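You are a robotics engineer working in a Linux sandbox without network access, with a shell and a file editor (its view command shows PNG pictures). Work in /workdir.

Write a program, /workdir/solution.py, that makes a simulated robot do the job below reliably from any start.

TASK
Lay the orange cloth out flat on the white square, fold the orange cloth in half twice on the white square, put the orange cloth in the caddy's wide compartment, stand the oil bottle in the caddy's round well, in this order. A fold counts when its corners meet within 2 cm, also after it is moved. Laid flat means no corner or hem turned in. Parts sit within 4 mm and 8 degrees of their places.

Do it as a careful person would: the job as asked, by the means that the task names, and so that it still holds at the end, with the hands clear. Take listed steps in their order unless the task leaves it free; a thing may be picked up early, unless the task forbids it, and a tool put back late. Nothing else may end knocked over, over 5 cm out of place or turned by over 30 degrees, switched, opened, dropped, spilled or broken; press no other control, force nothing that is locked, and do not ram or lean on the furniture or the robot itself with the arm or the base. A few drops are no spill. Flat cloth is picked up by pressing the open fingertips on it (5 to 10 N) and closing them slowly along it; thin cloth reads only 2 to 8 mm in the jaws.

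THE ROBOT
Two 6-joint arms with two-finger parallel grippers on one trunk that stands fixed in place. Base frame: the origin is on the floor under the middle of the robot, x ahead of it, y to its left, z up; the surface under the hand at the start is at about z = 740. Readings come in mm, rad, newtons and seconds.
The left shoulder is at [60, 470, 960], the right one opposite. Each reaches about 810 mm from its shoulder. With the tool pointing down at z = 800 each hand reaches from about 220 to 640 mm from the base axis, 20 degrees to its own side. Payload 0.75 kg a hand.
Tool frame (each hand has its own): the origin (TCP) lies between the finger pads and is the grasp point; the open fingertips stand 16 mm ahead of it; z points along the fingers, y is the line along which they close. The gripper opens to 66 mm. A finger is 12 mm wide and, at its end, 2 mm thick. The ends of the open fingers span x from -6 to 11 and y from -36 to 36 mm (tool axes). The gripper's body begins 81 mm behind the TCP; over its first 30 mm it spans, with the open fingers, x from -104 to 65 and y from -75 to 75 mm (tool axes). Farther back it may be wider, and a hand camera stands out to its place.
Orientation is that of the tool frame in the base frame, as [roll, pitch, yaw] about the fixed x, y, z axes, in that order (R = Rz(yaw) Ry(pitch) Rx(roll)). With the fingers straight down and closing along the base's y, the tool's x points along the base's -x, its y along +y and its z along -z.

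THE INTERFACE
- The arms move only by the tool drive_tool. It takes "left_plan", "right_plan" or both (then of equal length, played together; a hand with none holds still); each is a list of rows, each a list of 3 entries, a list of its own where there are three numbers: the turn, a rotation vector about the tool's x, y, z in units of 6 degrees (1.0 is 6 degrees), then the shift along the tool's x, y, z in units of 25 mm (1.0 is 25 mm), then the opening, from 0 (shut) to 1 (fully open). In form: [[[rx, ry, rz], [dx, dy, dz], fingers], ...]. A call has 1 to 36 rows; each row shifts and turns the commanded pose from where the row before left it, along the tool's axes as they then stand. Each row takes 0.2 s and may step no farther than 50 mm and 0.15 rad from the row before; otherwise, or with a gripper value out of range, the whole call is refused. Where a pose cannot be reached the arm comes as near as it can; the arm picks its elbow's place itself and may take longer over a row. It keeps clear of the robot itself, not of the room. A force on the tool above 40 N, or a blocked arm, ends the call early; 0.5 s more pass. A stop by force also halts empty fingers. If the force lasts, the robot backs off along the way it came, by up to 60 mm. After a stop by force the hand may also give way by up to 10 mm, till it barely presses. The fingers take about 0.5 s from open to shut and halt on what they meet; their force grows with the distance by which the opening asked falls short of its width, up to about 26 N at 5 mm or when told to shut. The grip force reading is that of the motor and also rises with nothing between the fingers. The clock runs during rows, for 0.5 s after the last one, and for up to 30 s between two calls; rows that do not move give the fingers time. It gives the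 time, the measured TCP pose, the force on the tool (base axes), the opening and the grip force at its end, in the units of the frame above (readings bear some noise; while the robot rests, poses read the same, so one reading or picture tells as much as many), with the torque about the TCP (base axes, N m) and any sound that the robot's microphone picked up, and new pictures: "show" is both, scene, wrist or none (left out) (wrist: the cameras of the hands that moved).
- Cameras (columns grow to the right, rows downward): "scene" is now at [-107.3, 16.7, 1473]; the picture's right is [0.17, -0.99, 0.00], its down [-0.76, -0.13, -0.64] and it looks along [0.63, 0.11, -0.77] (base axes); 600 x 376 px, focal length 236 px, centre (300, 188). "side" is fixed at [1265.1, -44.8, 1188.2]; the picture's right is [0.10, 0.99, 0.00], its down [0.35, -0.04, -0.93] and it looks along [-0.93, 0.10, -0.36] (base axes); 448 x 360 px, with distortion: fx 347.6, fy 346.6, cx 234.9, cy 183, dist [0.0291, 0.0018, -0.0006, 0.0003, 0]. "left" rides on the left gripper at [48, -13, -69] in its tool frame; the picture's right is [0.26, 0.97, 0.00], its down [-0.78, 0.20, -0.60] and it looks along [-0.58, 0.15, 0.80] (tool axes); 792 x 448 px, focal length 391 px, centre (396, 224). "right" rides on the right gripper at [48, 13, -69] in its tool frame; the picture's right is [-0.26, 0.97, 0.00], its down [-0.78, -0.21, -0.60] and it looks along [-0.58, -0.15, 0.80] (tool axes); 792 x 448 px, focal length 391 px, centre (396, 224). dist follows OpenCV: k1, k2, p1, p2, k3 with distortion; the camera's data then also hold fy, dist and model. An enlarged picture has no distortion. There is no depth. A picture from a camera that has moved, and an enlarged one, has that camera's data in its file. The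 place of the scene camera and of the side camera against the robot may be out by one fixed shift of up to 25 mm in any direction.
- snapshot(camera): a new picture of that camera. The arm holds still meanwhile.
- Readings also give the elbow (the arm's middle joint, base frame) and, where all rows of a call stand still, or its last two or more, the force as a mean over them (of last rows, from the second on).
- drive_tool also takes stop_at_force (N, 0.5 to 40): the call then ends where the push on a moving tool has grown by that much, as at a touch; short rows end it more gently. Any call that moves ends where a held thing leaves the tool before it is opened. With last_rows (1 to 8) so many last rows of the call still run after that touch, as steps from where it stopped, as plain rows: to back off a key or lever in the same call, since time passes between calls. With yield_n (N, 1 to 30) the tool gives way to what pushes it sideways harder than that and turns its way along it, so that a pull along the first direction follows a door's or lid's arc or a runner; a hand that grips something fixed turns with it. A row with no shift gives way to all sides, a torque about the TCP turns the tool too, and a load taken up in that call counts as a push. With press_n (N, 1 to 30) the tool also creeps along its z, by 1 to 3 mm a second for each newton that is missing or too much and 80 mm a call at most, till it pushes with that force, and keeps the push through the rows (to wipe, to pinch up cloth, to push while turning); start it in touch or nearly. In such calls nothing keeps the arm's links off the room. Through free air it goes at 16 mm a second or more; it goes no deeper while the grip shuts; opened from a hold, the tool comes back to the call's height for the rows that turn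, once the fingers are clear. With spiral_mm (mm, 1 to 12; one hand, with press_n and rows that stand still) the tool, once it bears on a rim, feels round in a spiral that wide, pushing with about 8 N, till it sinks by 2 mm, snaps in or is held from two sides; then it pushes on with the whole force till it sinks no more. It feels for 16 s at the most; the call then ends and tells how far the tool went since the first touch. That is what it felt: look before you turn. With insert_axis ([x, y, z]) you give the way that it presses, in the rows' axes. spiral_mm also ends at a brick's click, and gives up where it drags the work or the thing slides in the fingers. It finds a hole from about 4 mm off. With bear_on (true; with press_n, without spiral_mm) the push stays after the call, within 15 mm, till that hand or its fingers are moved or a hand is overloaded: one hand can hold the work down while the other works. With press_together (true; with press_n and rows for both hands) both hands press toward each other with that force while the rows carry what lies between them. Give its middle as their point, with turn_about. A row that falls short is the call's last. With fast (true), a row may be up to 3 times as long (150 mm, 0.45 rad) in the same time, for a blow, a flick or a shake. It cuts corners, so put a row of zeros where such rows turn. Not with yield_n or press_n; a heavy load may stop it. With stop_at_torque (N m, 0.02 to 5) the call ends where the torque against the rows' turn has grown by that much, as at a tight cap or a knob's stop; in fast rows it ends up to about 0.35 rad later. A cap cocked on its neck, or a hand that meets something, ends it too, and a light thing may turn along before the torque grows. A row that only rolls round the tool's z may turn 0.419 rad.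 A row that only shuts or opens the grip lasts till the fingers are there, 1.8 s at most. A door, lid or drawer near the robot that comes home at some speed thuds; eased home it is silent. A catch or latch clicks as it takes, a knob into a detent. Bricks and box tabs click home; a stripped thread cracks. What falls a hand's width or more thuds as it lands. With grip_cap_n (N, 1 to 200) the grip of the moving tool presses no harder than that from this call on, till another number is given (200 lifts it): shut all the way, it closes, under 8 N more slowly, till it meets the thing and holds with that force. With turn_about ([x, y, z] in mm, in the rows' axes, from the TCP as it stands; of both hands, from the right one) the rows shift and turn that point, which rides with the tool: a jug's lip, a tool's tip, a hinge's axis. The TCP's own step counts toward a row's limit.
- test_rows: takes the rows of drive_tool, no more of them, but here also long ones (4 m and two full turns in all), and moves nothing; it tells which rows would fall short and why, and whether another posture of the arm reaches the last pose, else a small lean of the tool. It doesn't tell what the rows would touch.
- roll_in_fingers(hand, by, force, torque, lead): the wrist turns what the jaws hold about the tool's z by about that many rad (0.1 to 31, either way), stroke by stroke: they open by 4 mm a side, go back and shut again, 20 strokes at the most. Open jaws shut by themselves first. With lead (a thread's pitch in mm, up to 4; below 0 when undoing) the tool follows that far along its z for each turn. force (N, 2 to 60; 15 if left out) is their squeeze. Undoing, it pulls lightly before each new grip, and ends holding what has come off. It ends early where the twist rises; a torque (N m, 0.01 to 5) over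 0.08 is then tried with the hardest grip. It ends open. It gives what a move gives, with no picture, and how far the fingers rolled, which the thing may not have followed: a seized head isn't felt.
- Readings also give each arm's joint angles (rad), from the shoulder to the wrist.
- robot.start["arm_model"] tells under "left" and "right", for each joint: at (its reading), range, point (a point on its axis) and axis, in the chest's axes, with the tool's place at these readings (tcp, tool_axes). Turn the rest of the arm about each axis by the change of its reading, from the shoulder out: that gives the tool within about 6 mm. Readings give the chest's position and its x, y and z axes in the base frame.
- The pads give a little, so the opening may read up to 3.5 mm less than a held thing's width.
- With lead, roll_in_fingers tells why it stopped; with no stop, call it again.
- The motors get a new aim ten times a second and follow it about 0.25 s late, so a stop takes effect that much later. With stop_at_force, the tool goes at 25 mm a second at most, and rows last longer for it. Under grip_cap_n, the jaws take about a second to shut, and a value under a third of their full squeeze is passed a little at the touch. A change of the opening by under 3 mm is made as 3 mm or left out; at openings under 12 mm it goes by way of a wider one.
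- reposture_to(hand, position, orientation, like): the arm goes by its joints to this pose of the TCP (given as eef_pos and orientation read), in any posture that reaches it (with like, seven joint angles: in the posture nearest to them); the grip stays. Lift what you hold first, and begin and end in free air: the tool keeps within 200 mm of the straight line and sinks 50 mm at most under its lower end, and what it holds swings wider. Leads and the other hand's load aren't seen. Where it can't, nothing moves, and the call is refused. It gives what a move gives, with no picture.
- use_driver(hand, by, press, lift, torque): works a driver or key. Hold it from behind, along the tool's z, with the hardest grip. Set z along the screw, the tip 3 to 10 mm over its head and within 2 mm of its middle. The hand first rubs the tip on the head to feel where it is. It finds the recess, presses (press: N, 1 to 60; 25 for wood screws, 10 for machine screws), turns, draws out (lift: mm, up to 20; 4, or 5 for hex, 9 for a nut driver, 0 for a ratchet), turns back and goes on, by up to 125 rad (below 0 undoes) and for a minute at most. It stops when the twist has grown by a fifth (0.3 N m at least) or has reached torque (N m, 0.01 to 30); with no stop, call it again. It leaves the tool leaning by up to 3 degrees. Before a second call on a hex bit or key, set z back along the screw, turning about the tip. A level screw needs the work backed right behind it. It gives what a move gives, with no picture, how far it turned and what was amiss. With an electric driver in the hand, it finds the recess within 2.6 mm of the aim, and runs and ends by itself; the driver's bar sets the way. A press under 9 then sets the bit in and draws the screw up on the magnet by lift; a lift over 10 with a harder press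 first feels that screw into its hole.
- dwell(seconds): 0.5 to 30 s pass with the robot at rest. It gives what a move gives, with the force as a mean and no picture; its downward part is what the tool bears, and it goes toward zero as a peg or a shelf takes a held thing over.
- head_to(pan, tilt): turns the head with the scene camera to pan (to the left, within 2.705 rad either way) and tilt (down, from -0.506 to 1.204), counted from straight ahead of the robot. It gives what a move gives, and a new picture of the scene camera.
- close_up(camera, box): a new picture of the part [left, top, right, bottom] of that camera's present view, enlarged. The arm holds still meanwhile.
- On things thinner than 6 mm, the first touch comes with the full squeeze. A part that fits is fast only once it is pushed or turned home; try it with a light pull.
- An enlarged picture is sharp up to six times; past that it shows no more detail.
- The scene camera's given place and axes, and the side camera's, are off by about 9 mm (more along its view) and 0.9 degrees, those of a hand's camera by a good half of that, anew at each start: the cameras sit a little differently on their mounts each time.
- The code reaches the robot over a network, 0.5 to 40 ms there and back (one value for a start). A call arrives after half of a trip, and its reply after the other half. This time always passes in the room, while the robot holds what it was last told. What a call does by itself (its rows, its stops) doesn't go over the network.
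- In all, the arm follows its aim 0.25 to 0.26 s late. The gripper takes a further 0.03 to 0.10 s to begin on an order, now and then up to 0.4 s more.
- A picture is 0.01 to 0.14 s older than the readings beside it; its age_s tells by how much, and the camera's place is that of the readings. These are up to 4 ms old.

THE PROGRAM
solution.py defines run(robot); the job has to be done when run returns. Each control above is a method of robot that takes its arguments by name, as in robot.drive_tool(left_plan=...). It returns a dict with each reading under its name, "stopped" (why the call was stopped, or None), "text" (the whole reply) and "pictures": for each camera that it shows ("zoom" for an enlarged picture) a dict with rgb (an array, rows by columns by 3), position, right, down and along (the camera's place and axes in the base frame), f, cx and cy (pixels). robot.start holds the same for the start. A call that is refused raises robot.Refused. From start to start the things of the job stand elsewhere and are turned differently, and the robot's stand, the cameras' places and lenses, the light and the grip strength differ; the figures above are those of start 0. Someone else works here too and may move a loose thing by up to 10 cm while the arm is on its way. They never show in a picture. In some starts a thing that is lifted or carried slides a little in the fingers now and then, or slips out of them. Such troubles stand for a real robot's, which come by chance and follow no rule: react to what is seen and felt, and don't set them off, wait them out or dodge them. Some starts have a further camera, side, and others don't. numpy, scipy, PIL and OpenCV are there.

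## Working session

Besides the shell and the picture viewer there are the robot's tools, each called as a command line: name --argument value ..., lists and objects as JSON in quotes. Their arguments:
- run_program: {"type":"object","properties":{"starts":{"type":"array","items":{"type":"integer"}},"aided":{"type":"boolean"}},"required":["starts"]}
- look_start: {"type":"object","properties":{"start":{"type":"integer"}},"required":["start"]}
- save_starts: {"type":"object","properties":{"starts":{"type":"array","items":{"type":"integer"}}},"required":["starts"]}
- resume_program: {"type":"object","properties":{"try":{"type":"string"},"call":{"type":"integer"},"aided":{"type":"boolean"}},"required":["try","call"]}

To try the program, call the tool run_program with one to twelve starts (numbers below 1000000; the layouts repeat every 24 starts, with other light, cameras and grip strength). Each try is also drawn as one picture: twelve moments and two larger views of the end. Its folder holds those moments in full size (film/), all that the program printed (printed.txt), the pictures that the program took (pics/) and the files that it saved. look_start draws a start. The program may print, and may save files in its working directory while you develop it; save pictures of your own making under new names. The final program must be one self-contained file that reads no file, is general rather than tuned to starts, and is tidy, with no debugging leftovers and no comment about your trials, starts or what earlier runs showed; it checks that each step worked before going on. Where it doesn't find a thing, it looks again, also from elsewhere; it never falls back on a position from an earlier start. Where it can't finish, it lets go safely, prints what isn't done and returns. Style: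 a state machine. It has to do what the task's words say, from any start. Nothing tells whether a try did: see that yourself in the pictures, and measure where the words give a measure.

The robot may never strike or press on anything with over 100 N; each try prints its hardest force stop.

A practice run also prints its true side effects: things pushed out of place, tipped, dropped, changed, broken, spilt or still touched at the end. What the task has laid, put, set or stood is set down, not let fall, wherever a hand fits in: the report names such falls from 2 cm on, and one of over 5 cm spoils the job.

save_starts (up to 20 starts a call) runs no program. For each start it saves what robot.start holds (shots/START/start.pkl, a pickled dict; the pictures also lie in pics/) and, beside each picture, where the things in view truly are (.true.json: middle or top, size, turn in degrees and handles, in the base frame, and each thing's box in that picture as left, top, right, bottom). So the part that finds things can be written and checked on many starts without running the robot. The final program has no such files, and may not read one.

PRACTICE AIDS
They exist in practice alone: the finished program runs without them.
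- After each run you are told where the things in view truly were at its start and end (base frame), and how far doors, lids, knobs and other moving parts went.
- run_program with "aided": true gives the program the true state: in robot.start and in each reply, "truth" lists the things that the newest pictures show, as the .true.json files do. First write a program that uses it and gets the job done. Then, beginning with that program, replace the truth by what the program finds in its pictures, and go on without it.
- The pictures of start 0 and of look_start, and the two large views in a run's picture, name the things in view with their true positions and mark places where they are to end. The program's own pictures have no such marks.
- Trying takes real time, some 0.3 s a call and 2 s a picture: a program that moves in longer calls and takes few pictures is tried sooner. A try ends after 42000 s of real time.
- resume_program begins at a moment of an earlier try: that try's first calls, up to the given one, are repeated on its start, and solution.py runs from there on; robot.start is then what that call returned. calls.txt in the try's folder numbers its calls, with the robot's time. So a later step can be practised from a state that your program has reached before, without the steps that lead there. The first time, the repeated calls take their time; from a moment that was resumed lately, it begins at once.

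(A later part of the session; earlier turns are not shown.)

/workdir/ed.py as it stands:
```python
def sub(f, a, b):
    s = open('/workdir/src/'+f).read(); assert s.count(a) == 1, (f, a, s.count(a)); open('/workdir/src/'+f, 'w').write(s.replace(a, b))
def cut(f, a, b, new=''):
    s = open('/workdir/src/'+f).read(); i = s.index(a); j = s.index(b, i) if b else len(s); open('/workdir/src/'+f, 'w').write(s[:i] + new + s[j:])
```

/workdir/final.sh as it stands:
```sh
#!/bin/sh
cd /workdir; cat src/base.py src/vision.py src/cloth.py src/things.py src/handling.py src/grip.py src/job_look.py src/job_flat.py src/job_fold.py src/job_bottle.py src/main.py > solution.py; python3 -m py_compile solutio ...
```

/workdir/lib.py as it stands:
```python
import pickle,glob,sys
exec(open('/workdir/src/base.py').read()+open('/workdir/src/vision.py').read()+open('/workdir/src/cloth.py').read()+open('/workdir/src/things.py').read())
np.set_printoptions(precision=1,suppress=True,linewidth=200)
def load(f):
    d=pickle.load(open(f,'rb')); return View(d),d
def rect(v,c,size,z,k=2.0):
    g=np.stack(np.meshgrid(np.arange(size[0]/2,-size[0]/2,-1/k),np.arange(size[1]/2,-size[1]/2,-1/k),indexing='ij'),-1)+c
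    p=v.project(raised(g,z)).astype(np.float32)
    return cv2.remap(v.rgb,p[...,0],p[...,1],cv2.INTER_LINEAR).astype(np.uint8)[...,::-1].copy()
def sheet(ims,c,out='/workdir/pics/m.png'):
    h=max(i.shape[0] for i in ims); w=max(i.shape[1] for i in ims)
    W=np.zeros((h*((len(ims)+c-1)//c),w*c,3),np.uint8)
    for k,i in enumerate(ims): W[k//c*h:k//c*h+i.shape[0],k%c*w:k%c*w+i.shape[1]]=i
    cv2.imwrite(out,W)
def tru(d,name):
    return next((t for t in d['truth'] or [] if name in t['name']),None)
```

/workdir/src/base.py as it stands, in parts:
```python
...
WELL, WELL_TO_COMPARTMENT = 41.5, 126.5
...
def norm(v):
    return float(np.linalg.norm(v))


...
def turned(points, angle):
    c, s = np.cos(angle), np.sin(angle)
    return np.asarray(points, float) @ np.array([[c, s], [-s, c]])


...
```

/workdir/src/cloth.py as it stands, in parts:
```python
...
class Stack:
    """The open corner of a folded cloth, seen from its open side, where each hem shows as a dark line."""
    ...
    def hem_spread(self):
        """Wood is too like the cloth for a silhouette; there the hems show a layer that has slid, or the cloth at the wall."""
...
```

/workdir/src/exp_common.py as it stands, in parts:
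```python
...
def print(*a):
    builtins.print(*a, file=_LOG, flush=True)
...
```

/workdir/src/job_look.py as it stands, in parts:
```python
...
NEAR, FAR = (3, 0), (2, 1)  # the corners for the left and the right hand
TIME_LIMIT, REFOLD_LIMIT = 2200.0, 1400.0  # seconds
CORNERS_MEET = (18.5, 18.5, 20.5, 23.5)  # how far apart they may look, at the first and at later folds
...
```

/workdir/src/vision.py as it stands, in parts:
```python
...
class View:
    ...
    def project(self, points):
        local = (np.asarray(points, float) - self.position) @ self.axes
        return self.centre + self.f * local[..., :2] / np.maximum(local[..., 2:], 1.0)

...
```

```bash
cd /workdir; cat an96.py; cat an109.py; cat an100.py
```

```text
# collects all w0 views with truth, the scene quarter and the later caddy spread -> stacks.pkl
from lib import *
rows=[]
sp=lambda C:max(norm(a-b) for a in C for b in C)
for r in sys.argv[1:]:
  for D in sorted(glob.glob(f'runs/{r}_start*/')):
    fs=sorted(glob.glob(D+'v*.pkl'),key=lambda f:int(f[len(D)+1:].split('_')[0]))
    for i,f in enumerate(fs):
        if not f.endswith('corner_w0.pkl'): continue
        v,d=load(f); C=np.array(d['truth']['own_corners'])+np.r_[d['dS'],0]
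        q=[g for g in fs[:i] if g.endswith('check_quarter.pkl')][-1]; qv=load(q)[0]; sh=Sheet(orange_outline(qv,d['square']))
        later=None
        for g in fs[i+1:]:
            if g.endswith('_stowed.pkl') and not 'check' in g: later=sp(np.array(load(g)[1]['truth']['own_corners'])); break
            if g.endswith(('survey.pkl','shake_out.pkl','take_tip.pkl','corner_w0.pkl')): break
        e=Stack(v,sh.corners[1],sh.yaw,740).corner_spread()
        rows.append(dict(name=D[5:8]+'/'+D[14:-1]+'/'+f[len(D)+1:].split('_')[0],f=f,q=q,C=C,corner=sh.corners[1],yaw=sh.yaw,true=sp(C),later=later,seen=e))
pickle.dump(rows,open('stacks.pkl','wb'))
rows.sort(key=lambda r:r['seen'] or 0)
print(' '.join('%d:%d%s'%(r['seen'] or 0,r['true'],'/%d'%r['later'] if r['later'] else '') for r in rows))
# overshoot measure: strip's corner against the quarter's
from lib import *
R=pickle.load(open('stacks.pkl','rb')); out=[]
for r in R:
    D=r['f'].rsplit('/',1)[0]+'/'; n=int(r['f'][len(D)+1:].split('_')[0])
    hs=[f for f in glob.glob(D+'v*check_half.pkl') if int(f[len(D)+1:].split('_')[0])<n]; h=max(hs,key=lambda f:int(f[len(D)+1:].split('_')[0]))
    v,d=load(h); sh=Sheet(orange_outline(v,d['square'])); o=turned(r['corner']-sh.corners[1],-r['yaw']); r['over']=o; r['strip']=sh.corners[1]
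    C=r['C']; out.append((o[1],'%s seen %2d true %2d over x%3d y%3d  yrange %2d xrange %2d zr %2d'%(r['name'],r['seen'],r['true'],*o,np.ptp(C[:,1]),np.ptp(C[:,0]),np.ptp(C[:,2])),r))
pickle.dump(R,open('stacks.pkl','wb'))
for o,s,r in sorted(out,key=lambda o:o[0]):
    if r['seen']<18.5 and (o<-8 or r['true']>19.5): print(s)
# an100.py PATTERN RUNS: src/stack.py on caddy or square views
from lib import *

rows=[]; Q={r['f']:r for r in pickle.load(open('stacks.pkl','rb'))}
for r in sys.argv[2:]:
    for f in sorted(glob.glob(f'runs/{r}_start*/v*{sys.argv[1]}.pkl')):
        v,d=load(f); C=np.array(d['truth']['own_corners'])
        if 'caddy' in f: S=Stack(v,d['well']+turned(np.array([72-WELL_TO_COMPARTMENT,-66]),d['caddy_yaw']),d['caddy_yaw'],746); e=S.hem_spread()
        else: S=Stack(v,Q[f]['corner'],Q[f]['yaw'],740); e=S.corner_spread()
        i=np.ascontiguousarray(np.clip(S.rgb*200/np.percentile(S.rgb,90),0,255).astype(np.uint8)[...,::-1])
        for h in S.hems(np.abs(S.grid[...,0]-13)<15): i[tuple(((h+30)*4).round().astype(int).T)]=[0,255,0]
        im=cv2.resize(i[:,::-1],None,fx=.6,fy=.6,interpolation=cv2.INTER_AREA)
        s=max(norm(a-b) for a in C for b in C)
        cv2.putText(im,'%s/%s true %d seen %d'%(f[5:8],f[14:16],s,e),(2,14),0,.5,(255,0,0),1); rows.append((s,e,im))
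rows.sort(key=lambda r:-r[1]); print(' '.join('%d:%d'%r[:2] for r in rows)); sheet([r[2] for r in rows][:21],7)
```

```bash
cd /workdir; timeout 550 python3 an96.py 061 062 063 064 065 066 067 071; python3 an109.py
```

```text
7:25/7 7:13/9 7:13 7:22/24 7:7/8 7:17 8:23/38 8:9/10 8:7/8 8:10 8:14 8:9/23 8:30/10 8:11/13 9:7 9:19/13 9:11 9:6/7 9:11/7 9:20/18 9:18/27 9:12 10:13 10:19/18 10:10/9 10:9/10 10:12/11 10:10/10 10:14 10:10 11:14 11:13/10 11:14 11:14 11:11/7 11:10/8 11:14/13 11:14 11:16 11:22/6 11:11/11 11:13 11:11/8 11:20 11:14/10 11:20 11:14/16 12:8/9 12:13 12:7/5 12:20 12:12/16 12:20/15 12:12/11 12:9/9 13:14 13:18/18 13:18/13 13:9/9 13:14/79 14:32/28 14:13/14 14:13/15 14:12/19 14:25 14:12 15:17/14 15:11/9 15:10/9 15:13/10 15:14 15:19/15 15:14 15:21/16 15:12/12 15:17/17 15:19 15:17/14 15:61 15:18/13 15:13/12 16:19 16:16 16:11 16:24/24 16:18/26 16:17 17:24/15 17:14 17:18/82 17:16/13 18:14 18:14 18:15/17 18:13/22 18:19/28 18:18/14 19:27/20 19:14/15 19:62 20:61 20:17/12 20:61/16 20:20/19 20:22 20:23 20:18 20:19 21:23 21:22/21 22:15/12 22:26/28 22:32/26 22:24 22:17 22:19/18 22:15 22:19 23:21 23:36 23:17 23:23/26 24:18 24:18/24 25:21 25:26/14 26:27 26:15/21 26:25 26:20 26:24/26 26:29 26:29/34 26:25 27:23 27:20 27:28 28:27 28:23 28:52 28:19 28:32 29:61/49 29:30 31:32 31:27 32:28/31 33:33 36:41 37:28/23 41:39 48:45 49:27/22
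064/73/25 seen 12 true 20 over x  3 y-32  yrange 20 xrange  3 zr  8
064/73/22 seen 12 true 20 over x  0 y-22  yrange 20 xrange  4 zr  8
064/73/19 seen 11 true 20 over x  1 y-22  yrange 20 xrange  3 zr  8
064/81/31 seen 11 true 14 over x -4 y-21  yrange 14 xrange  3 zr  9
064/81/25 seen 11 true 14 over x -5 y-20  yrange 14 xrange  3 zr  9
064/81/28 seen 13 true 14 over x -4 y-20  yrange 14 xrange  3 zr  9
061/61/27 seen 16 true 19 over x  0 y-17  yrange 17 xrange  9 zr  8
064/81/19 seen 11 true 14 over x -5 y-16  yrange 14 xrange  3 zr  9
064/81/22 seen 10 true 14 over x -5 y-16  yrange 14 xrange  3 zr  9
067/106/19 seen 15 true 21 over x -9 y-16  yrange 21 xrange  9 zr  6
063/81/26 seen 15 true 19 over x -9 y-15  yrange 18 xrange  8 zr  3
064/73/16 seen 11 true 20 over x  0 y-13  yrange 20 xrange  4 zr  8
063/81/23 seen 15 true 19 over x -9 y-13  yrange 18 xrange  9 zr  3
064/76/21 seen  9 true 18 over x -5 y-13  yrange 17 xrange  6 zr  3
067/138/20 seen  8 true 23 over x  1 y-12  yrange 22 xrange  2 zr  7
064/81/16 seen 11 true 14 over x -6 y-11  yrange 14 xrange  3 zr  8
067/154/22 seen 17 true 24 over x-12 y-11  yrange 22 xrange 10 zr  6
067/114/23 seen  9 true 19 over x -5 y-10  yrange 18 xrange  9 zr  5
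064/74/21 seen 11 true 14 over x -3 y-10  yrange 12 xrange  3 zr  9
071/178/18 seen 13 true 18 over x -7 y-10  yrange 18 xrange  7 zr  6
064/74/27 seen 11 true 14 over x -3 y-10  yrange 12 xrange  4 zr  9
064/74/24 seen 11 true 13 over x -3 y -9  yrange 11 xrange  3 zr  9
062/83/24 seen 15 true 61 over x -7 y -9  yrange 50 xrange 48 zr  8
062/73/29 seen 15 true 13 over x -1 y -9  yrange 12 xrange  5 zr  9
064/74/18 seen 12 true 13 over x -5 y -9  yrange 12 xrange  4 zr  9
062/75/22 seen  7 true 13 over x -3 y -9  yrange 13 xrange  2 zr  3
063/76/23 seen  9 true 11 over x -9 y -8  yrange 10 xrange  5 zr  5
062/73/26 seen 15 true 14 over x -2 y -8  yrange 13 xrange  6 zr  9
063/73/20 seen  8 true 30 over x -5 y -4  yrange 26 xrange 15 zr  7
071/107/16 seen 14 true 32 over x-16 y -4  yrange 11 xrange 32 zr  6
064/79/18 seen 10 true 19 over x -4 y -3  yrange 15 xrange 13 zr  4
071/131/23 seen 16 true 24 over x -2 y  0  yrange 19 xrange 19 zr  8
061/60/60 seen 14 true 25 over x -3 y  0  yrange 16 xrange 22 zr  5
063/78/15 seen 11 true 22 over x -7 y  1  yrange 19 xrange 17 zr  5
061/63/47 seen  7 true 25 over x-18 y  1  yrange 19 xrange 20 zr  7
065/65/21 seen  9 true 20 over x  1 y  3  yrange 18 xrange 14 zr 11
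065/69/40 seen  7 true 22 over x -7 y  3  yrange  6 xrange  6 zr 21
071/180/17 seen 18 true 19 over x-10 y  4  yrange 13 xrange 19 zr  5
```

```bash
cd /workdir; cat > an111.py <<'E'
# caddy views sorted by true spread, false accepts first
from lib import *
rows=[]
for r in sys.argv[1:]:
    for f in sorted(glob.glob(f'runs/{r}_start*/v*caddy_w0.pkl')):
        v,d=load(f); C=np.array(d['truth']['own_corners'])
        S=Stack(v,d['well']+turned(np.array([72-WELL_TO_COMPARTMENT,-66]),d['caddy_yaw']),d['caddy_yaw'],746); e=S.hem_spread()
        s=max(norm(a-b) for a in C for b in C)
        im=np.ascontiguousarray(np.clip(v.rgb,0,255).astype(np.uint8)[...,::-1])
        for c in C: cv2.circle(im,tuple(v.project(c+np.r_[d['dS'],0]).round().astype(int).tolist()),3,(0,0,255),-1)
        im=cv2.resize(im,None,fx=.62,fy=.62,interpolation=cv2.INTER_AREA)
        cv2.putText(im,'%s/%s true %d seen %d'%(f[5:8],f[14:].split('/')[0],s,e),(2,14),0,.5,(255,0,0),1); rows.append((s,e,im,np.ptp(C,axis=0)))
rows.sort(key=lambda r:r[1]); print(' '.join('%d:%d'%(r[1],r[0]) for r in rows))
bad=[r for r in rows if r[0]>20 and r[1]<20]
for r in bad: print(int(r[0]),int(r[1]),r[3].round())
sheet([r[2] for r in bad][:16],4)
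E
python3 an111.py 063 064 065 066 067 071
```

```text
0:10 0:26 0:9 0:11 0:38 0:23 7:6 7:20 7:8 7:18 7:82 7:13 7:12 7:10 7:13 7:21 7:7 7:15 7:15 7:14 7:9 7:10 7:15 7:8 7:16 7:11 8:17 8:17 8:7 8:12 9:19 9:26 9:23 10:15 11:13 11:14 11:13 11:14 12:14 12:9 13:24 13:21 14:10 17:26 18:34 18:28 19:22 19:16 21:26 21:27 23:79 23:24 24:28
26 0 [16. 20.  6.]
38 0 [ 4. 38.  7.]
23 0 [23. 10. 16.]
20 7 [14. 19. 11.]
82 7 [13. 82.  7.]
21 7 [17. 14.  6.]
26 9 [15. 21. 14.]
23 9 [ 4. 22. 10.]
24 13 [15. 21. 13.]
21 13 [ 4. 19.  9.]
26 17 [ 4. 25. 13.]
34 18 [13. 32.  6.]
28 18 [28. 22.  6.]
22 19 [ 7. 18. 12.]
```

View /workdir/pics/m.png

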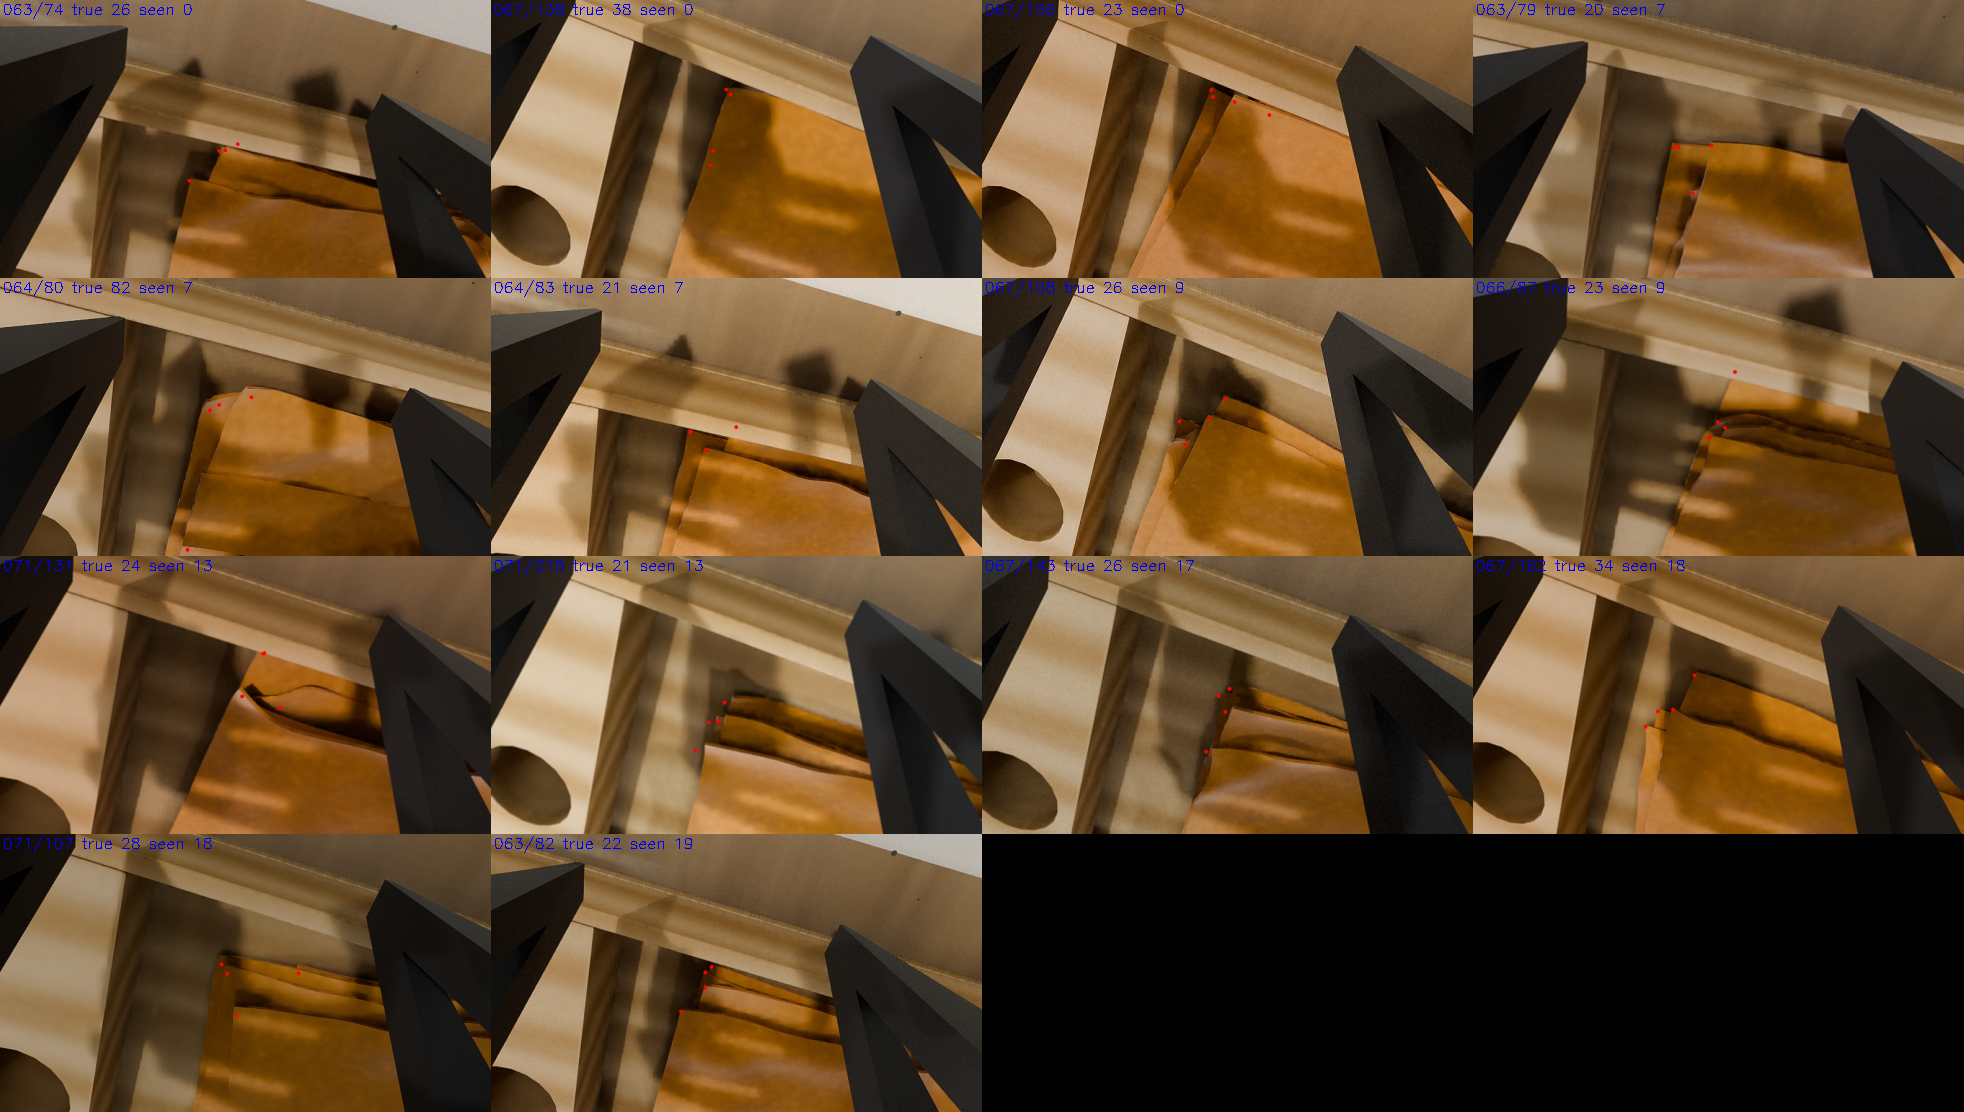

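```bash
cd /workdir; cat > an112.py <<'E'
from lib import *
R=pickle.load(open('stacks.pkl','rb')); seen=set(); out=[]
for r in sorted(R,key=lambda r:(r['name'].rsplit('/',1)[0],int(r['name'].rsplit('/',1)[1]))):
    key=(r['name'].rsplit('/',1)[0],tuple(r['strip'].round(1)))
    if key in seen: continue
    seen.add(key); e=max(r['seen'],np.hypot(1.5*max(-r['over'][1],0),7))
    if e<18.5: out.append((r['over'][0],'%d:%d%s'%(r['over'][0],r['true'],'/%d'%r['later'] if r['later'] else '')))
out.sort(); print(len(seen),len(out),' '.join(o[1] for o in out))
E
python3 an112.py
```

```text
125 66 -22:14/16 -18:25/7 -17:10/10 -16:32/28 -14:17 -13:9/9 -13:7 -12:15/17 -12:24/15 -12:9/23 -10:19/28 -10:10 -10:11 -9:10/9 -9:14 -9:13/10 -8:8/9 -8:12 -8:10 -7:18/13 -7:18/13 -7:11/11 -7:22/24 -7:22/6 -6:16/13 -6:12/11 -6:16 -6:7/8 -5:19/13 -5:30/10 -5:18/82 -5:12 -5:13 -4:11/13 -4:17/14 -4:13/15 -4:12/16 -4:11 -4:13/14 -4:9/10 -4:10/9 -4:19/18 -4:13 -3:25 -3:13 -3:9/10 -3:17/14 -3:7/8 -2:14 -2:24/24 -2:14 -1:11/9 -1:12/19 -1:6/7 0:12/11 1:13/10 1:20/18 1:12/12 1:18/18 2:16 2:14 4:14/79 4:9/9 5:7/5 8:11/8 8:17/17
```

```bash
cd /workdir; python3 - <<'E'
from ed import *
sub('job_look.py','TIME_LIMIT, REFOLD_LIMIT = 2200.0, 1400.0','TIME_LIMIT, REFOLD_LIMIT = 1400.0, 900.0')
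E
./final.sh; wc solution.py; python3 -m pyflakes solution.py 2>&1 | head; grep -nE 'truth|pickle|open\(' solution.py | head; timeout 200 python3 sur/mock.py 3 flat 2>&1 | tail -5
```

```text
  2030  12526 105154 solution.py
python3.13: No module named pyflakes
1507:        if final and not turned_in.any() and max(curl.values()) < slack ** 2 and self.lies_open(1.9):
1508:            if self.lies_open(slack) and self.lies_on_square():
1522:    def lies_open(self, slack):
1744:        return self.lay_open(min(end + 375, self.farthest(745.0, self.flat_place()[1])), end)
1750:        return self.lay_open(max(end - 375, nearest), end)
1752:    def lay_open(self, start, end):
```

run_program --starts '[216,217,218,219,220,221,222,223,224,225,226,227]'

```text
start 216: the program ran to its end; ended at 506 s after 295 calls; force stops 0; side effects: none; picture: runs/072_start216/film.png
truly, at the start (base frame, mm): orange cloth middle [434.0, -340.0, 761.0], its own corners [[487.0, -353.0, 741.0], [456.0, -250.0, 741.0], [454.0, -362.0, 773.0], [384.0, -446.0, 742.0]], 22% lying open; white square top [450.0, 60.0, 740.0], turned -90.0 degrees; caddy's wide compartment top [425.0, 390.0, 746.0], turned -90.0 degrees; brown oil bottle middle [402.0, 564.0, 797.0], turned -81.0 degrees; wooden care caddy middle [450.0, 390.0, 760.0], turned -90.0 degrees
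truly, at the end (base frame, mm): orange cloth middle [425.0, 390.0, 750.0], its own corners [[498.0, 320.0, 749.0], [496.0, 319.0, 747.0], [502.0, 322.0, 761.0], [494.0, 318.0, 759.0]], 26% lying open; white square top [450.0, 60.0, 740.0], turned -90.0 degrees; caddy's wide compartment top [425.0, 390.0, 746.0], turned -90.0 degrees; brown oil bottle middle [552.0, 389.0, 803.0], turned -106.0 degrees; wooden care caddy middle [450.0, 390.0, 760.0], turned -90.0 degrees

start 217: the program ran to its end; ended at 255 s after 153 calls; force stops 0; side effects: none; picture: runs/072_start217/film.png
truly, at the start (base frame, mm): orange cloth middle [444.0, -402.0, 762.0], its own corners [[485.0, -389.0, 741.0], [419.0, -309.0, 741.0], [492.0, -358.0, 742.0], [392.0, -520.0, 743.0]], 21% lying open; white square top [500.0, 10.0, 740.0], turned -90.0 degrees; caddy's wide compartment top [475.0, 340.0, 746.0], turned -90.0 degrees; brown oil bottle middle [453.0, 483.0, 797.0], turned -90.0 degrees; wooden care caddy middle [500.0, 340.0, 760.0], turned -90.0 degrees
truly, at the end (base frame, mm): orange cloth middle [468.0, 336.0, 750.0], its own corners [[541.0, 262.0, 753.0], [545.0, 267.0, 750.0], [543.0, 271.0, 747.0], [540.0, 266.0, 754.0]], 27% lying open; white square top [500.0, 10.0, 740.0], turned -90.0 degrees; caddy's wide compartment top [475.0, 340.0, 746.0], turned -90.0 degrees; brown oil bottle middle [601.0, 339.0, 803.0], turned -105.0 degrees

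start 218: the program ran to its end; ended at 342 s after 203 calls; force stops 0; side effects: none; picture: runs/072_start218/film.png
truly, at the start (base frame, mm): orange cloth middle [557.0, -337.0, 762.0], its own corners [[597.0, -345.0, 741.0], [550.0, -238.0, 741.0], [620.0, -320.0, 768.0], [531.0, -443.0, 741.0]], 19% lying open; white square top [550.0, 60.0, 740.0], turned -90.0 degrees; caddy's wide compartment top [525.0, 390.0, 746.0], turned -90.0 degrees; brown oil bottle middle [515.0, 556.0, 797.0], turned -88.0 degrees; wooden care caddy middle [550.0, 390.0, 760.0], turned -90.0 degrees
truly, at the end (base frame, mm): orange cloth middle [521.0, 397.0, 750.0], its own corners [[592.0, 323.0, 757.0], [594.0, 325.0, 757.0], [594.0, 325.0, 750.0], [580.0, 334.0, 753.0]], 26% lying open; white square top [550.0, 60.0, 740.0], turned -90.0 degrees; caddy's wide compartment top [525.0, 390.0, 746.0], turned -90.0 degrees; brown oil bottle middle [653.0, 391.0, 803.0], turned -106.0 degrees

start 219: the program ran to its end; ended at 256 s after 154 calls; force stops 0; side effects: none; picture: runs/072_start219/film.png
truly, at the start (base frame, mm): orange cloth middle [542.0, -361.0, 761.0], its own corners [[589.0, -368.0, 741.0], [554.0, -260.0, 742.0], [608.0, -356.0, 768.0], [467.0, -448.0, 741.0]], 19% lying open; white square top [500.0, 10.0, 740.0], turned -90.0 degrees; caddy's wide compartment top [475.0, 340.0, 746.0], turned -90.0 degrees; brown oil bottle middle [486.0, 499.0, 797.0], turned -95.0 degrees; wooden care caddy middle [500.0, 340.0, 760.0], turned -90.0 degrees
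truly, at the end (base frame, mm): orange cloth middle [469.0, 342.0, 750.0], its own corners [[539.0, 264.0, 748.0], [537.0, 266.0, 747.0], [542.0, 269.0, 757.0], [534.0, 265.0, 757.0]], 26% lying open; white square top [500.0, 10.0, 740.0], turned -90.0 degrees; caddy's wide compartment top [475.0, 340.0, 746.0], turned -90.0 degrees; brown oil bottle middle [603.0, 341.0, 803.0], turned -112.0 degrees

start 220: the program ran to its end; ended at 296 s after 179 calls; force stops 0; side effects: none; picture: runs/072_start220/film.png
truly, at the start (base frame, mm): orange cloth middle [479.0, -332.0, 763.0], its own corners [[532.0, -323.0, 741.0], [464.0, -260.0, 741.0], [529.0, -320.0, 780.0], [444.0, -459.0, 741.0]], 20% lying open; white square top [450.0, 10.0, 740.0], turned -90.0 degrees; caddy's wide compartment top [425.0, 340.0, 746.0], turned -90.0 degrees; brown oil bottle middle [432.0, 479.0, 797.0], turned -87.0 degrees; wooden care caddy middle [450.0, 340.0, 760.0], turned -90.0 degrees
truly, at the end (base frame, mm): orange cloth middle [424.0, 345.0, 750.0], its own corners [[500.0, 275.0, 754.0], [494.0, 268.0, 753.0], [492.0, 267.0, 751.0], [490.0, 268.0, 749.0]], 26% lying open; white square top [450.0, 10.0, 740.0], turned -90.0 degrees; caddy's wide compartment top [425.0, 340.0, 746.0], turned -90.0 degrees; brown oil bottle middle [553.0, 340.0, 803.0], turned -95.0 degrees; wooden care caddy middle [450.0, 340.0, 760.0], turned -90.0 degrees

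start 221: the program ran to its end; ended at 1222 s after 728 calls; force stops 0; side effects: none; picture: runs/072_start221/film.png
truly, at the start (base frame, mm): orange cloth middle [518.0, -290.0, 761.0], its own corners [[554.0, -300.0, 741.0], [523.0, -195.0, 744.0], [572.0, -290.0, 769.0], [472.0, -413.0, 741.0]], 21% lying open; white square top [500.0, 110.0, 740.0], turned -90.0 degrees; caddy's wide compartment top [475.0, 440.0, 746.0], turned -90.0 degrees; brown oil bottle middle [514.0, 602.0, 797.0], turned -68.0 degrees; wooden care caddy middle [500.0, 440.0, 760.0], turned -90.0 degrees
truly, at the end (base frame, mm): orange cloth middle [479.0, 443.0, 751.0], its own corners [[557.0, 381.0, 762.0], [521.0, 422.0, 778.0], [548.0, 369.0, 747.0], [544.0, 369.0, 763.0]], 26% lying open; white square top [500.0, 110.0, 740.0], turned -90.0 degrees; caddy's wide compartment top [475.0, 440.0, 746.0], turned -90.0 degrees; brown oil bottle middle [602.0, 441.0, 803.0], turned -87.0 degrees; wooden care caddy middle [500.0, 440.0, 760.0], turned -90.0 degrees

start 222: the program ran to its end; ended at 219 s after 133 calls; force stops 0; side effects: none; picture: runs/072_start222/film.png
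truly, at the start (base frame, mm): orange cloth middle [511.0, -379.0, 759.0], its own corners [[560.0, -370.0, 741.0], [484.0, -304.0, 741.0], [477.0, -313.0, 806.0], [458.0, -516.0, 741.0]], 25% lying open; white square top [500.0, 10.0, 740.0], turned -90.0 degrees; caddy's wide compartment top [475.0, 340.0, 746.0], turned -90.0 degrees; brown oil bottle middle [506.0, 508.0, 797.0], turned -90.0 degrees
truly, at the end (base frame, mm): orange cloth middle [474.0, 343.0, 750.0], its own corners [[547.0, 274.0, 750.0], [548.0, 274.0, 759.0], [548.0, 270.0, 758.0], [549.0, 272.0, 751.0]], 27% lying open; white square top [500.0, 10.0, 740.0], turned -90.0 degrees; caddy's wide compartment top [475.0, 340.0, 746.0], turned -90.0 degrees; brown oil bottle middle [603.0, 340.0, 803.0], turned -109.0 degrees

start 223: the program ran to its end; ended at 239 s after 142 calls; force stops 0; side effects: none; picture: runs/072_start223/film.png
truly, at the start (base frame, mm): orange cloth middle [457.0, -335.0, 760.0], its own corners [[511.0, -347.0, 741.0], [453.0, -251.0, 742.0], [395.0, -275.0, 799.0], [393.0, -444.0, 741.0]], 25% lying open; white square top [450.0, 60.0, 740.0], turned -90.0 degrees; caddy's wide compartment top [425.0, 390.0, 746.0], turned -90.0 degrees; brown oil bottle middle [419.0, 572.0, 797.0], turned -117.0 degrees; wooden care caddy middle [450.0, 390.0, 760.0], turned -90.0 degrees
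truly, at the end (base frame, mm): orange cloth middle [423.0, 386.0, 750.0], its own corners [[497.0, 313.0, 751.0], [492.0, 311.0, 749.0], [495.0, 313.0, 749.0], [496.0, 317.0, 749.0]], 26% lying open; white square top [450.0, 60.0, 740.0], turned -90.0 degrees; caddy's wide compartment top [425.0, 390.0, 746.0], turned -90.0 degrees; brown oil bottle middle [553.0, 390.0, 803.0], turned -143.0 degrees; wooden care caddy middle [450.0, 390.0, 760.0], turned -90.0 degrees

start 224: the program ran to its end; ended at 1095 s after 653 calls; force stops 0; side effects: none; picture: runs/072_start224/film.png
truly, at the start (base frame, mm): orange cloth middle [425.0, -413.0, 761.0], its own corners [[472.0, -408.0, 741.0], [423.0, -323.0, 741.0], [482.0, -367.0, 764.0], [349.0, -493.0, 742.0]], 20% lying open; white square top [400.0, 10.0, 740.0], turned -90.0 degrees; caddy's wide compartment top [375.0, 340.0, 746.0], turned -90.0 degrees; brown oil bottle middle [348.0, 506.0, 797.0], turned -120.0 degrees; wooden care caddy middle [400.0, 340.0, 760.0], turned -90.0 degrees
truly, at the end (base frame, mm): orange cloth middle [368.0, 347.0, 751.0], its own corners [[439.0, 276.0, 765.0], [435.0, 278.0, 752.0], [435.0, 271.0, 757.0], [438.0, 277.0, 762.0]], 26% lying open; white square top [400.0, 10.0, 740.0], turned -90.0 degrees; caddy's wide compartment top [375.0, 340.0, 746.0], turned -90.0 degrees; brown oil bottle middle [502.0, 341.0, 803.0], turned -142.0 degrees; wooden care caddy middle [400.0, 340.0, 760.0], turned -90.0 degrees
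Not done: fold it in half twice

start 225: the program ran to its end; ended at 221 s after 132 calls; force stops 0; side effects: none; picture: runs/072_start225/film.png
truly, at the start (base frame, mm): orange cloth middle [476.0, -311.0, 761.0], its own corners [[512.0, -328.0, 741.0], [482.0, -206.0, 742.0], [535.0, -262.0, 770.0], [392.0, -409.0, 741.0]], 21% lying open; white square top [550.0, 60.0, 740.0], turned -90.0 degrees; caddy's wide compartment top [525.0, 390.0, 746.0], turned -90.0 degrees; brown oil bottle middle [563.0, 564.0, 797.0], turned -68.0 degrees
truly, at the end (base frame, mm): orange cloth middle [531.0, 391.0, 749.0], its own corners [[602.0, 314.0, 754.0], [602.0, 318.0, 754.0], [605.0, 319.0, 747.0], [606.0, 317.0, 749.0]], 26% lying open; white square top [550.0, 60.0, 740.0], turned -90.0 degrees; caddy's wide compartment top [526.0, 390.0, 746.0], turned -90.0 degrees; brown oil bottle middle [654.0, 389.0, 803.0], turned -86.0 degrees

start 226: the program ran to its end; ended at 248 s after 152 calls; force stops 0; side effects: none; picture: runs/072_start226/film.png
truly, at the start (base frame, mm): orange cloth middle [535.0, -362.0, 762.0], its own corners [[576.0, -358.0, 741.0], [517.0, -273.0, 741.0], [608.0, -326.0, 783.0], [471.0, -487.0, 741.0]], 22% lying open; white square top [600.0, 10.0, 740.0], turned -90.0 degrees; caddy's wide compartment top [575.0, 340.0, 746.0], turned -90.0 degrees; brown oil bottle middle [597.0, 521.0, 797.0], turned -93.0 degrees
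truly, at the end (base frame, mm): orange cloth middle [570.0, 349.0, 750.0], its own corners [[647.0, 284.0, 748.0], [647.0, 285.0, 754.0], [648.0, 277.0, 753.0], [649.0, 283.0, 752.0]], 26% lying open; white square top [600.0, 10.0, 740.0], turned -90.0 degrees; caddy's wide compartment top [575.0, 340.0, 746.0], turned -90.0 degrees; brown oil bottle middle [702.0, 340.0, 803.0], turned -110.0 degrees

start 227: the program ran to its end; ended at 423 s after 247 calls; force stops 0; side effects: none; picture: runs/072_start227/film.png
truly, at the start (base frame, mm): orange cloth middle [500.0, -407.0, 759.0], its own corners [[553.0, -402.0, 741.0], [499.0, -300.0, 741.0], [449.0, -411.0, 776.0], [479.0, -518.0, 741.0]], 26% lying open; white square top [500.0, -90.0, 740.0], turned -90.0 degrees; caddy's wide compartment top [475.0, 240.0, 746.0], turned -90.0 degrees; brown oil bottle middle [464.0, 423.0, 797.0], turned -123.0 degrees
truly, at the end (base frame, mm): orange cloth middle [466.0, 243.0, 750.0], its own corners [[535.0, 168.0, 755.0], [531.0, 164.0, 757.0], [537.0, 169.0, 758.0], [535.0, 172.0, 753.0]], 26% lying open; white square top [500.0, -90.0, 740.0], turned -90.0 degrees; caddy's wide compartment top [475.0, 241.0, 746.0], turned -89.0 degrees; brown oil bottle middle [603.0, 242.0, 803.0], turned -139.0 degrees
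```

```bash
cd /workdir; ls runs | grep '^072'; cp solution.py old/v19/final_072.py; cmp solution.py runs/072_start216/solution.py && echo same; cat > an113.py <<'E'
import numpy as np
D={216:[[498,320,749],[496,319,747],[502,322,761],[494,318,759]],217:[[541,262,753],[545,267,750],[543,271,747],[540,266,754]],218:[[592,323,757],[594,325,757],[594,325,750],[580,334,753]],219:[[539,264,748],[537,266,747],[542,269,757],[534,265,757]],220:[[500,275,754],[494,268,753],[492,267,751],[490,268,749]],221:[[557,381,762],[521,422,778],[548,369,747],[544,369,763]],222:[[547,274,750],[548,274,759],[548,270,758],[549,272,751]],223:[[497,313,751],[492,311,749],[495,313,749],[496,317,749]],224:[[439,276,765],[435,278,752],[435,271,757],[438,277,762]],225:[[602,314,754],[602,318,754],[605,319,747],[606,317,749]],226:[[647,284,748],[647,285,754],[648,277,753],[649,283,752]],227:[[535,168,755],[531,164,757],[537,169,758],[535,172,753]]}
for k,C in D.items():
    C=np.array(C,float); print(k,round(max(np.linalg.norm(a-b) for a in C for b in C),1))
E
python3 an113.py; cat zz.py; cat zq.py; ls runs/072_start221 runs/072_start221/pics | head -30; cat runs/072_start22[14]/printed.txt
```

```text
072_start216
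072_start217
072_start218
072_start219
072_start220
072_start221
072_start222
072_start223
072_start224
072_start225
072_start226
072_start227
same
216 15.5
217 11.0
218 17.1
219 11.6
220 13.2
221 67.1
222 9.1
223 7.2
224 13.7
225 9.1
226 8.7
227 9.8
# zz.py RUN_START first last [cols W]: montage of an unaided run's zoom pictures
import sys,glob,cv2,numpy as np,json
D=f'/workdir/runs/{sys.argv[1]}/pics/'; a,b=int(sys.argv[2]),int(sys.argv[3]); cols=int(sys.argv[4]) if len(sys.argv)>4 else 5; W=int(sys.argv[5]) if len(sys.argv)>5 else 360
fs=sorted(glob.glob(D+'*_zoom.png')); ns=[int(f[-12:-9]) for f in fs]; ims=[]
for f,n in zip(fs,ns):
    if a<=n<=b and (n-1 in ns) and (n-2 not in ns or n-3 in ns):
        im=cv2.imread(f); im=cv2.resize(im,(W,W*376//600),interpolation=cv2.INTER_AREA); cv2.putText(im,str(n),(4,16),0,.55,(255,0,0),2); ims.append(im)
while len(ims)%cols: ims.append(ims[0]*0)
cv2.imwrite('/workdir/pics/m.png',np.vstack([np.hstack(ims[i:i+cols]) for i in range(0,len(ims),cols)]))
# zq.py RUN: for an unaided run, the last flat / strip / quarter pictures, rectified crops
import sys,glob,cv2,numpy as np,json,re
rows=[]
for D in sorted(glob.glob(f'/workdir/runs/{sys.argv[1]}_start*/'),key=lambda d:int(d.split('start')[1][:-1])):
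    if len(sys.argv)>2 and D.split('start')[1][:-1] not in sys.argv[2:]: continue
    fs=sorted(glob.glob(D+'pics/*_zoom.png')); ns=[int(f[-12:-9]) for f in fs]; seq=[]
    for f,n in zip(fs,ns):
        if not(n-1 in ns and n-2 not in ns): continue
        c=json.load(open(f[:-3]+'json')); im=cv2.imread(f); l=np.log(im.astype(float)+6); m=((l[...,2]-l[...,0])>.75)&(im[...,2]>110)
        m=cv2.morphologyEx(m.astype(np.uint8),cv2.MORPH_OPEN,np.ones((5,5))); k,lab,st,ce=cv2.connectedComponentsWithStats(m)
        if k<2: continue
        j=1+np.argmax(st[1:,4]); v,u=np.nonzero(lab==j); g=lambda k:np.array(c[k]); d=g('along')+np.outer((u-c['cx'])/c['f'],g('right'))+np.outer((v-c['cy'])/c['f'],g('down'))
        P=(g('position')+d*((742-g('position')[2])/d[:,2:]))[:,:2]; sz=np.ptp(P,axis=0); seq.append((n,im,c,(P.min(0)+P.max(0))/2,sz))
    q=[i for i in range(1,len(seq)) if seq[i][4].max()<215 and seq[i-1][4][1]>230 and seq[i-1][4][0]<200 and i>1 and seq[i-2][4].min()>270]
    if not q: continue
    i=q[-1]; row=[]
    for (n,im,c,M,sz),R in zip([seq[i-2],seq[i-1],seq[i],seq[min(i+1,len(seq)-1)]],(185,185,110,110)):
        a=np.linspace(R,-R,300); X,Y=np.meshgrid(a+M[0],a+M[1],indexing='ij'); g=lambda k:np.array(c[k]); d=np.stack([X,Y,X*0+742],-1)-g('position')
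        u=c['cx']+c['f']*(d@g('right'))/(d@g('along')); v=c['cy']+c['f']*(d@g('down'))/(d@g('along'))
        r=cv2.remap(im,u.astype(np.float32),v.astype(np.float32),cv2.INTER_LINEAR); cv2.putText(r,D.split('start')[1][:-1]+':%d'%n,(4,16),0,.55,(255,0,0),2); row.append(r)
    rows.append(np.hstack([row[0],row[1],row[3]]))
if len(rows)%2: rows.append(rows[0]*0)
cv2.imwrite('/workdir/pics/m.png',np.vstack([np.hstack(rows[i:i+2]) for i in range(0,len(rows),2)]))
runs/072_start221:
calls.txt
film
film.png
pics
printed.txt
solution.py

runs/072_start221/pics:
000_left.json
000_left.png
000_right.json
000_right.png
000_scene.json
000_scene.png
000_side.json
000_side.png
004_scene.json
004_scene.png
005_zoom.json
005_zoom.png
006_zoom.json
006_zoom.png
008_left.json
008_left.png
008_right.json
008_right.png
011_left.json
011_left.png
011_right.json
Not done: fold it in half twice
```

```bash
cd /workdir; python3 zq.py 072; python3 -c "
import cv2; print(cv2.imread('pics/m.png').shape)"
```

```text
(1500, 1800, 3)
```

View /workdir/pics/m.png

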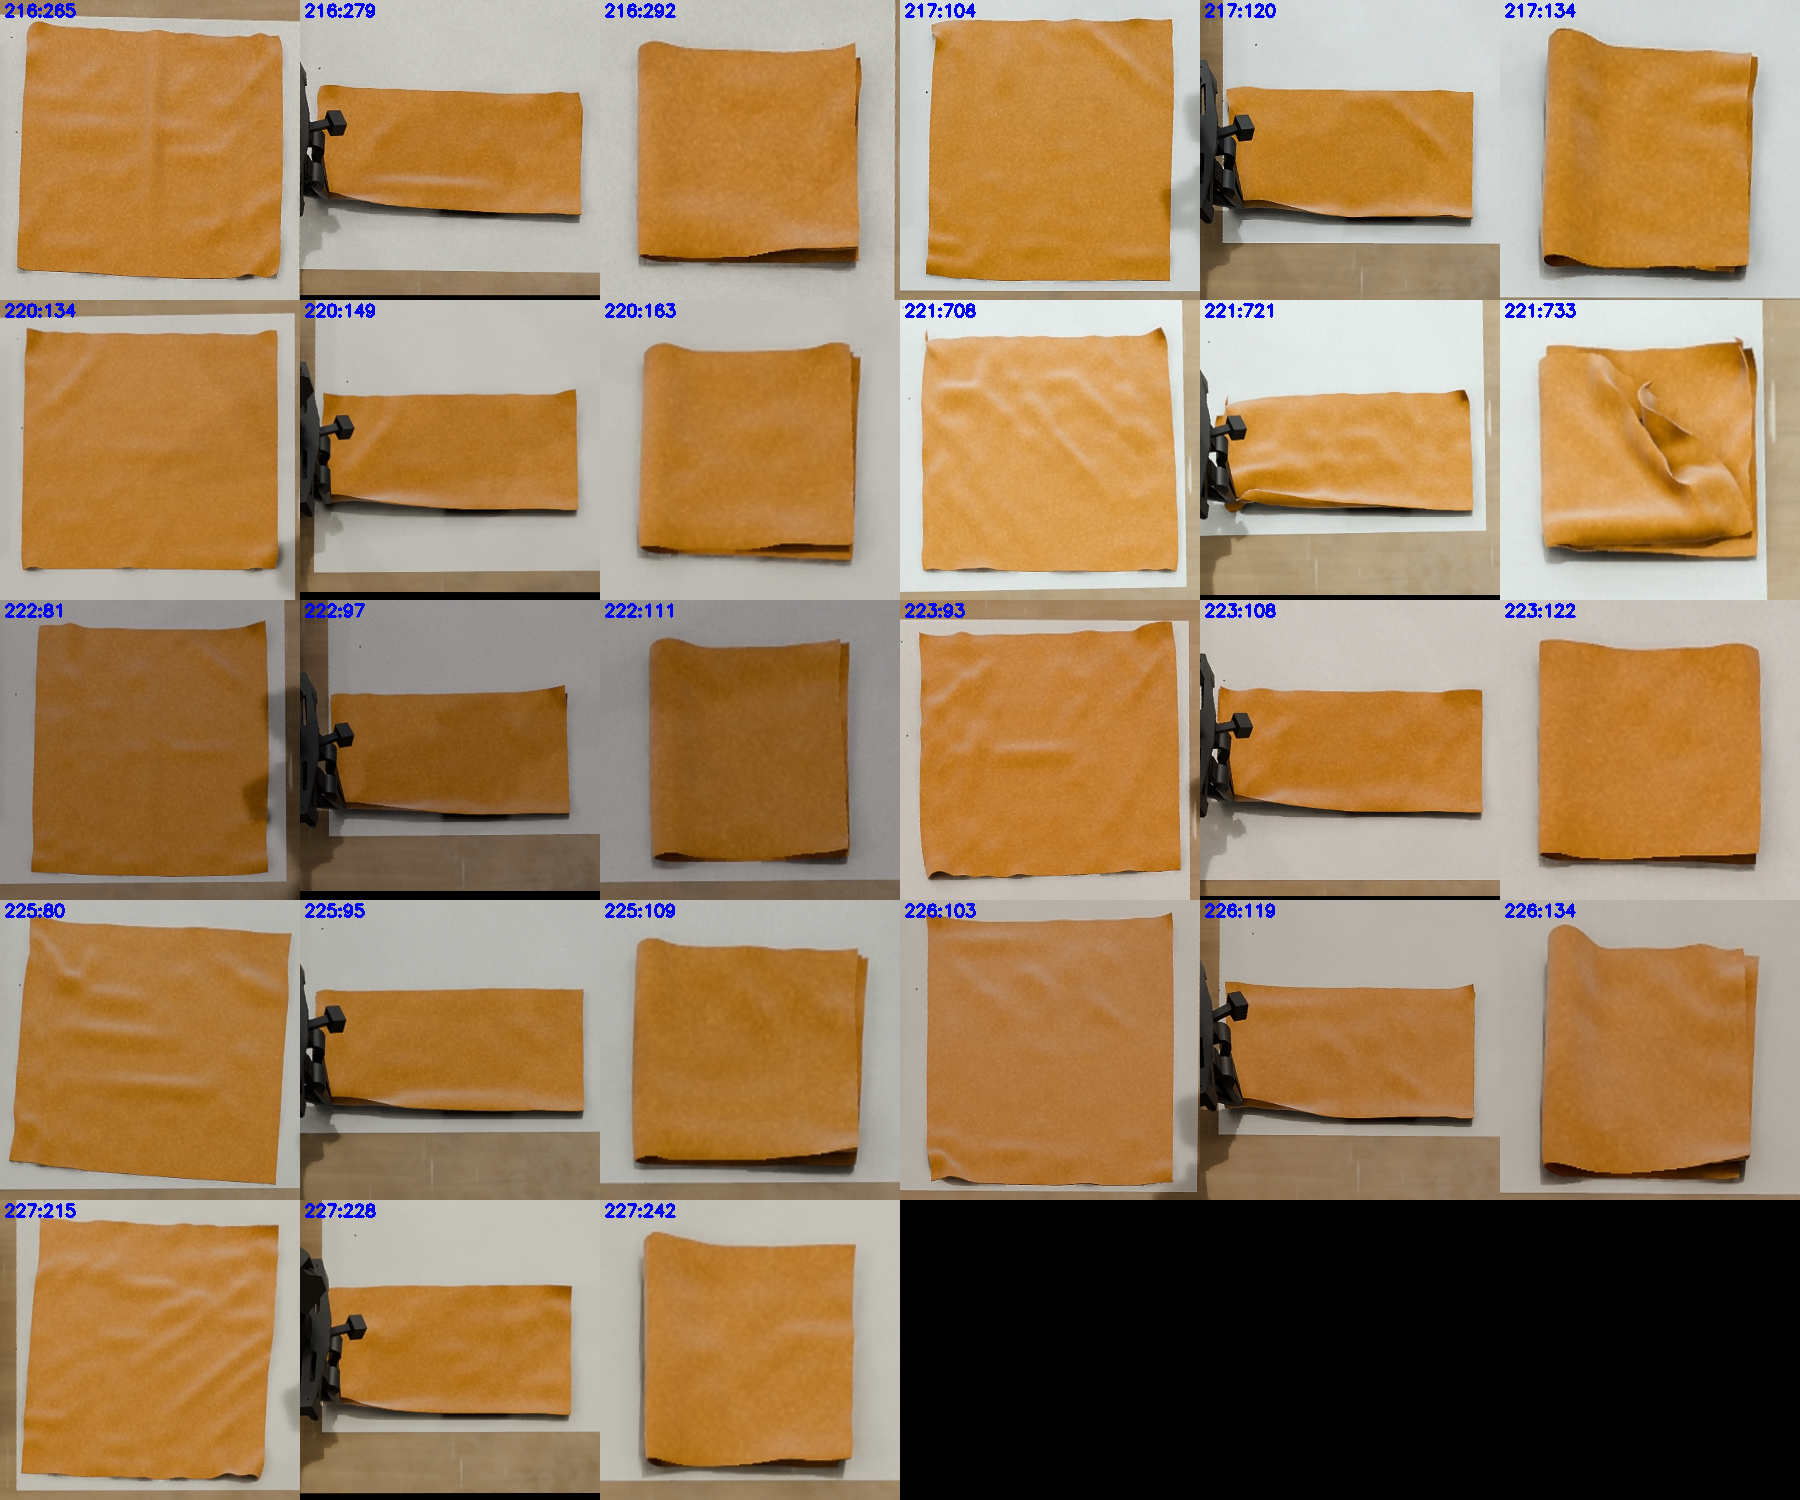

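```bash
cd /workdir; python3 zz.py 072_start221 0 800 9 220; cp pics/m.png pics/m221.png; python3 zz.py 072_start224 0 800 9 220; cp pics/m.png pics/m224.png; python3 -c "
import cv2; print(cv2.imread('pics/m221.png').shape,cv2.imread('pics/m224.png').shape)"
```

```text
(1233, 1980, 3) (1096, 1980, 3)
```

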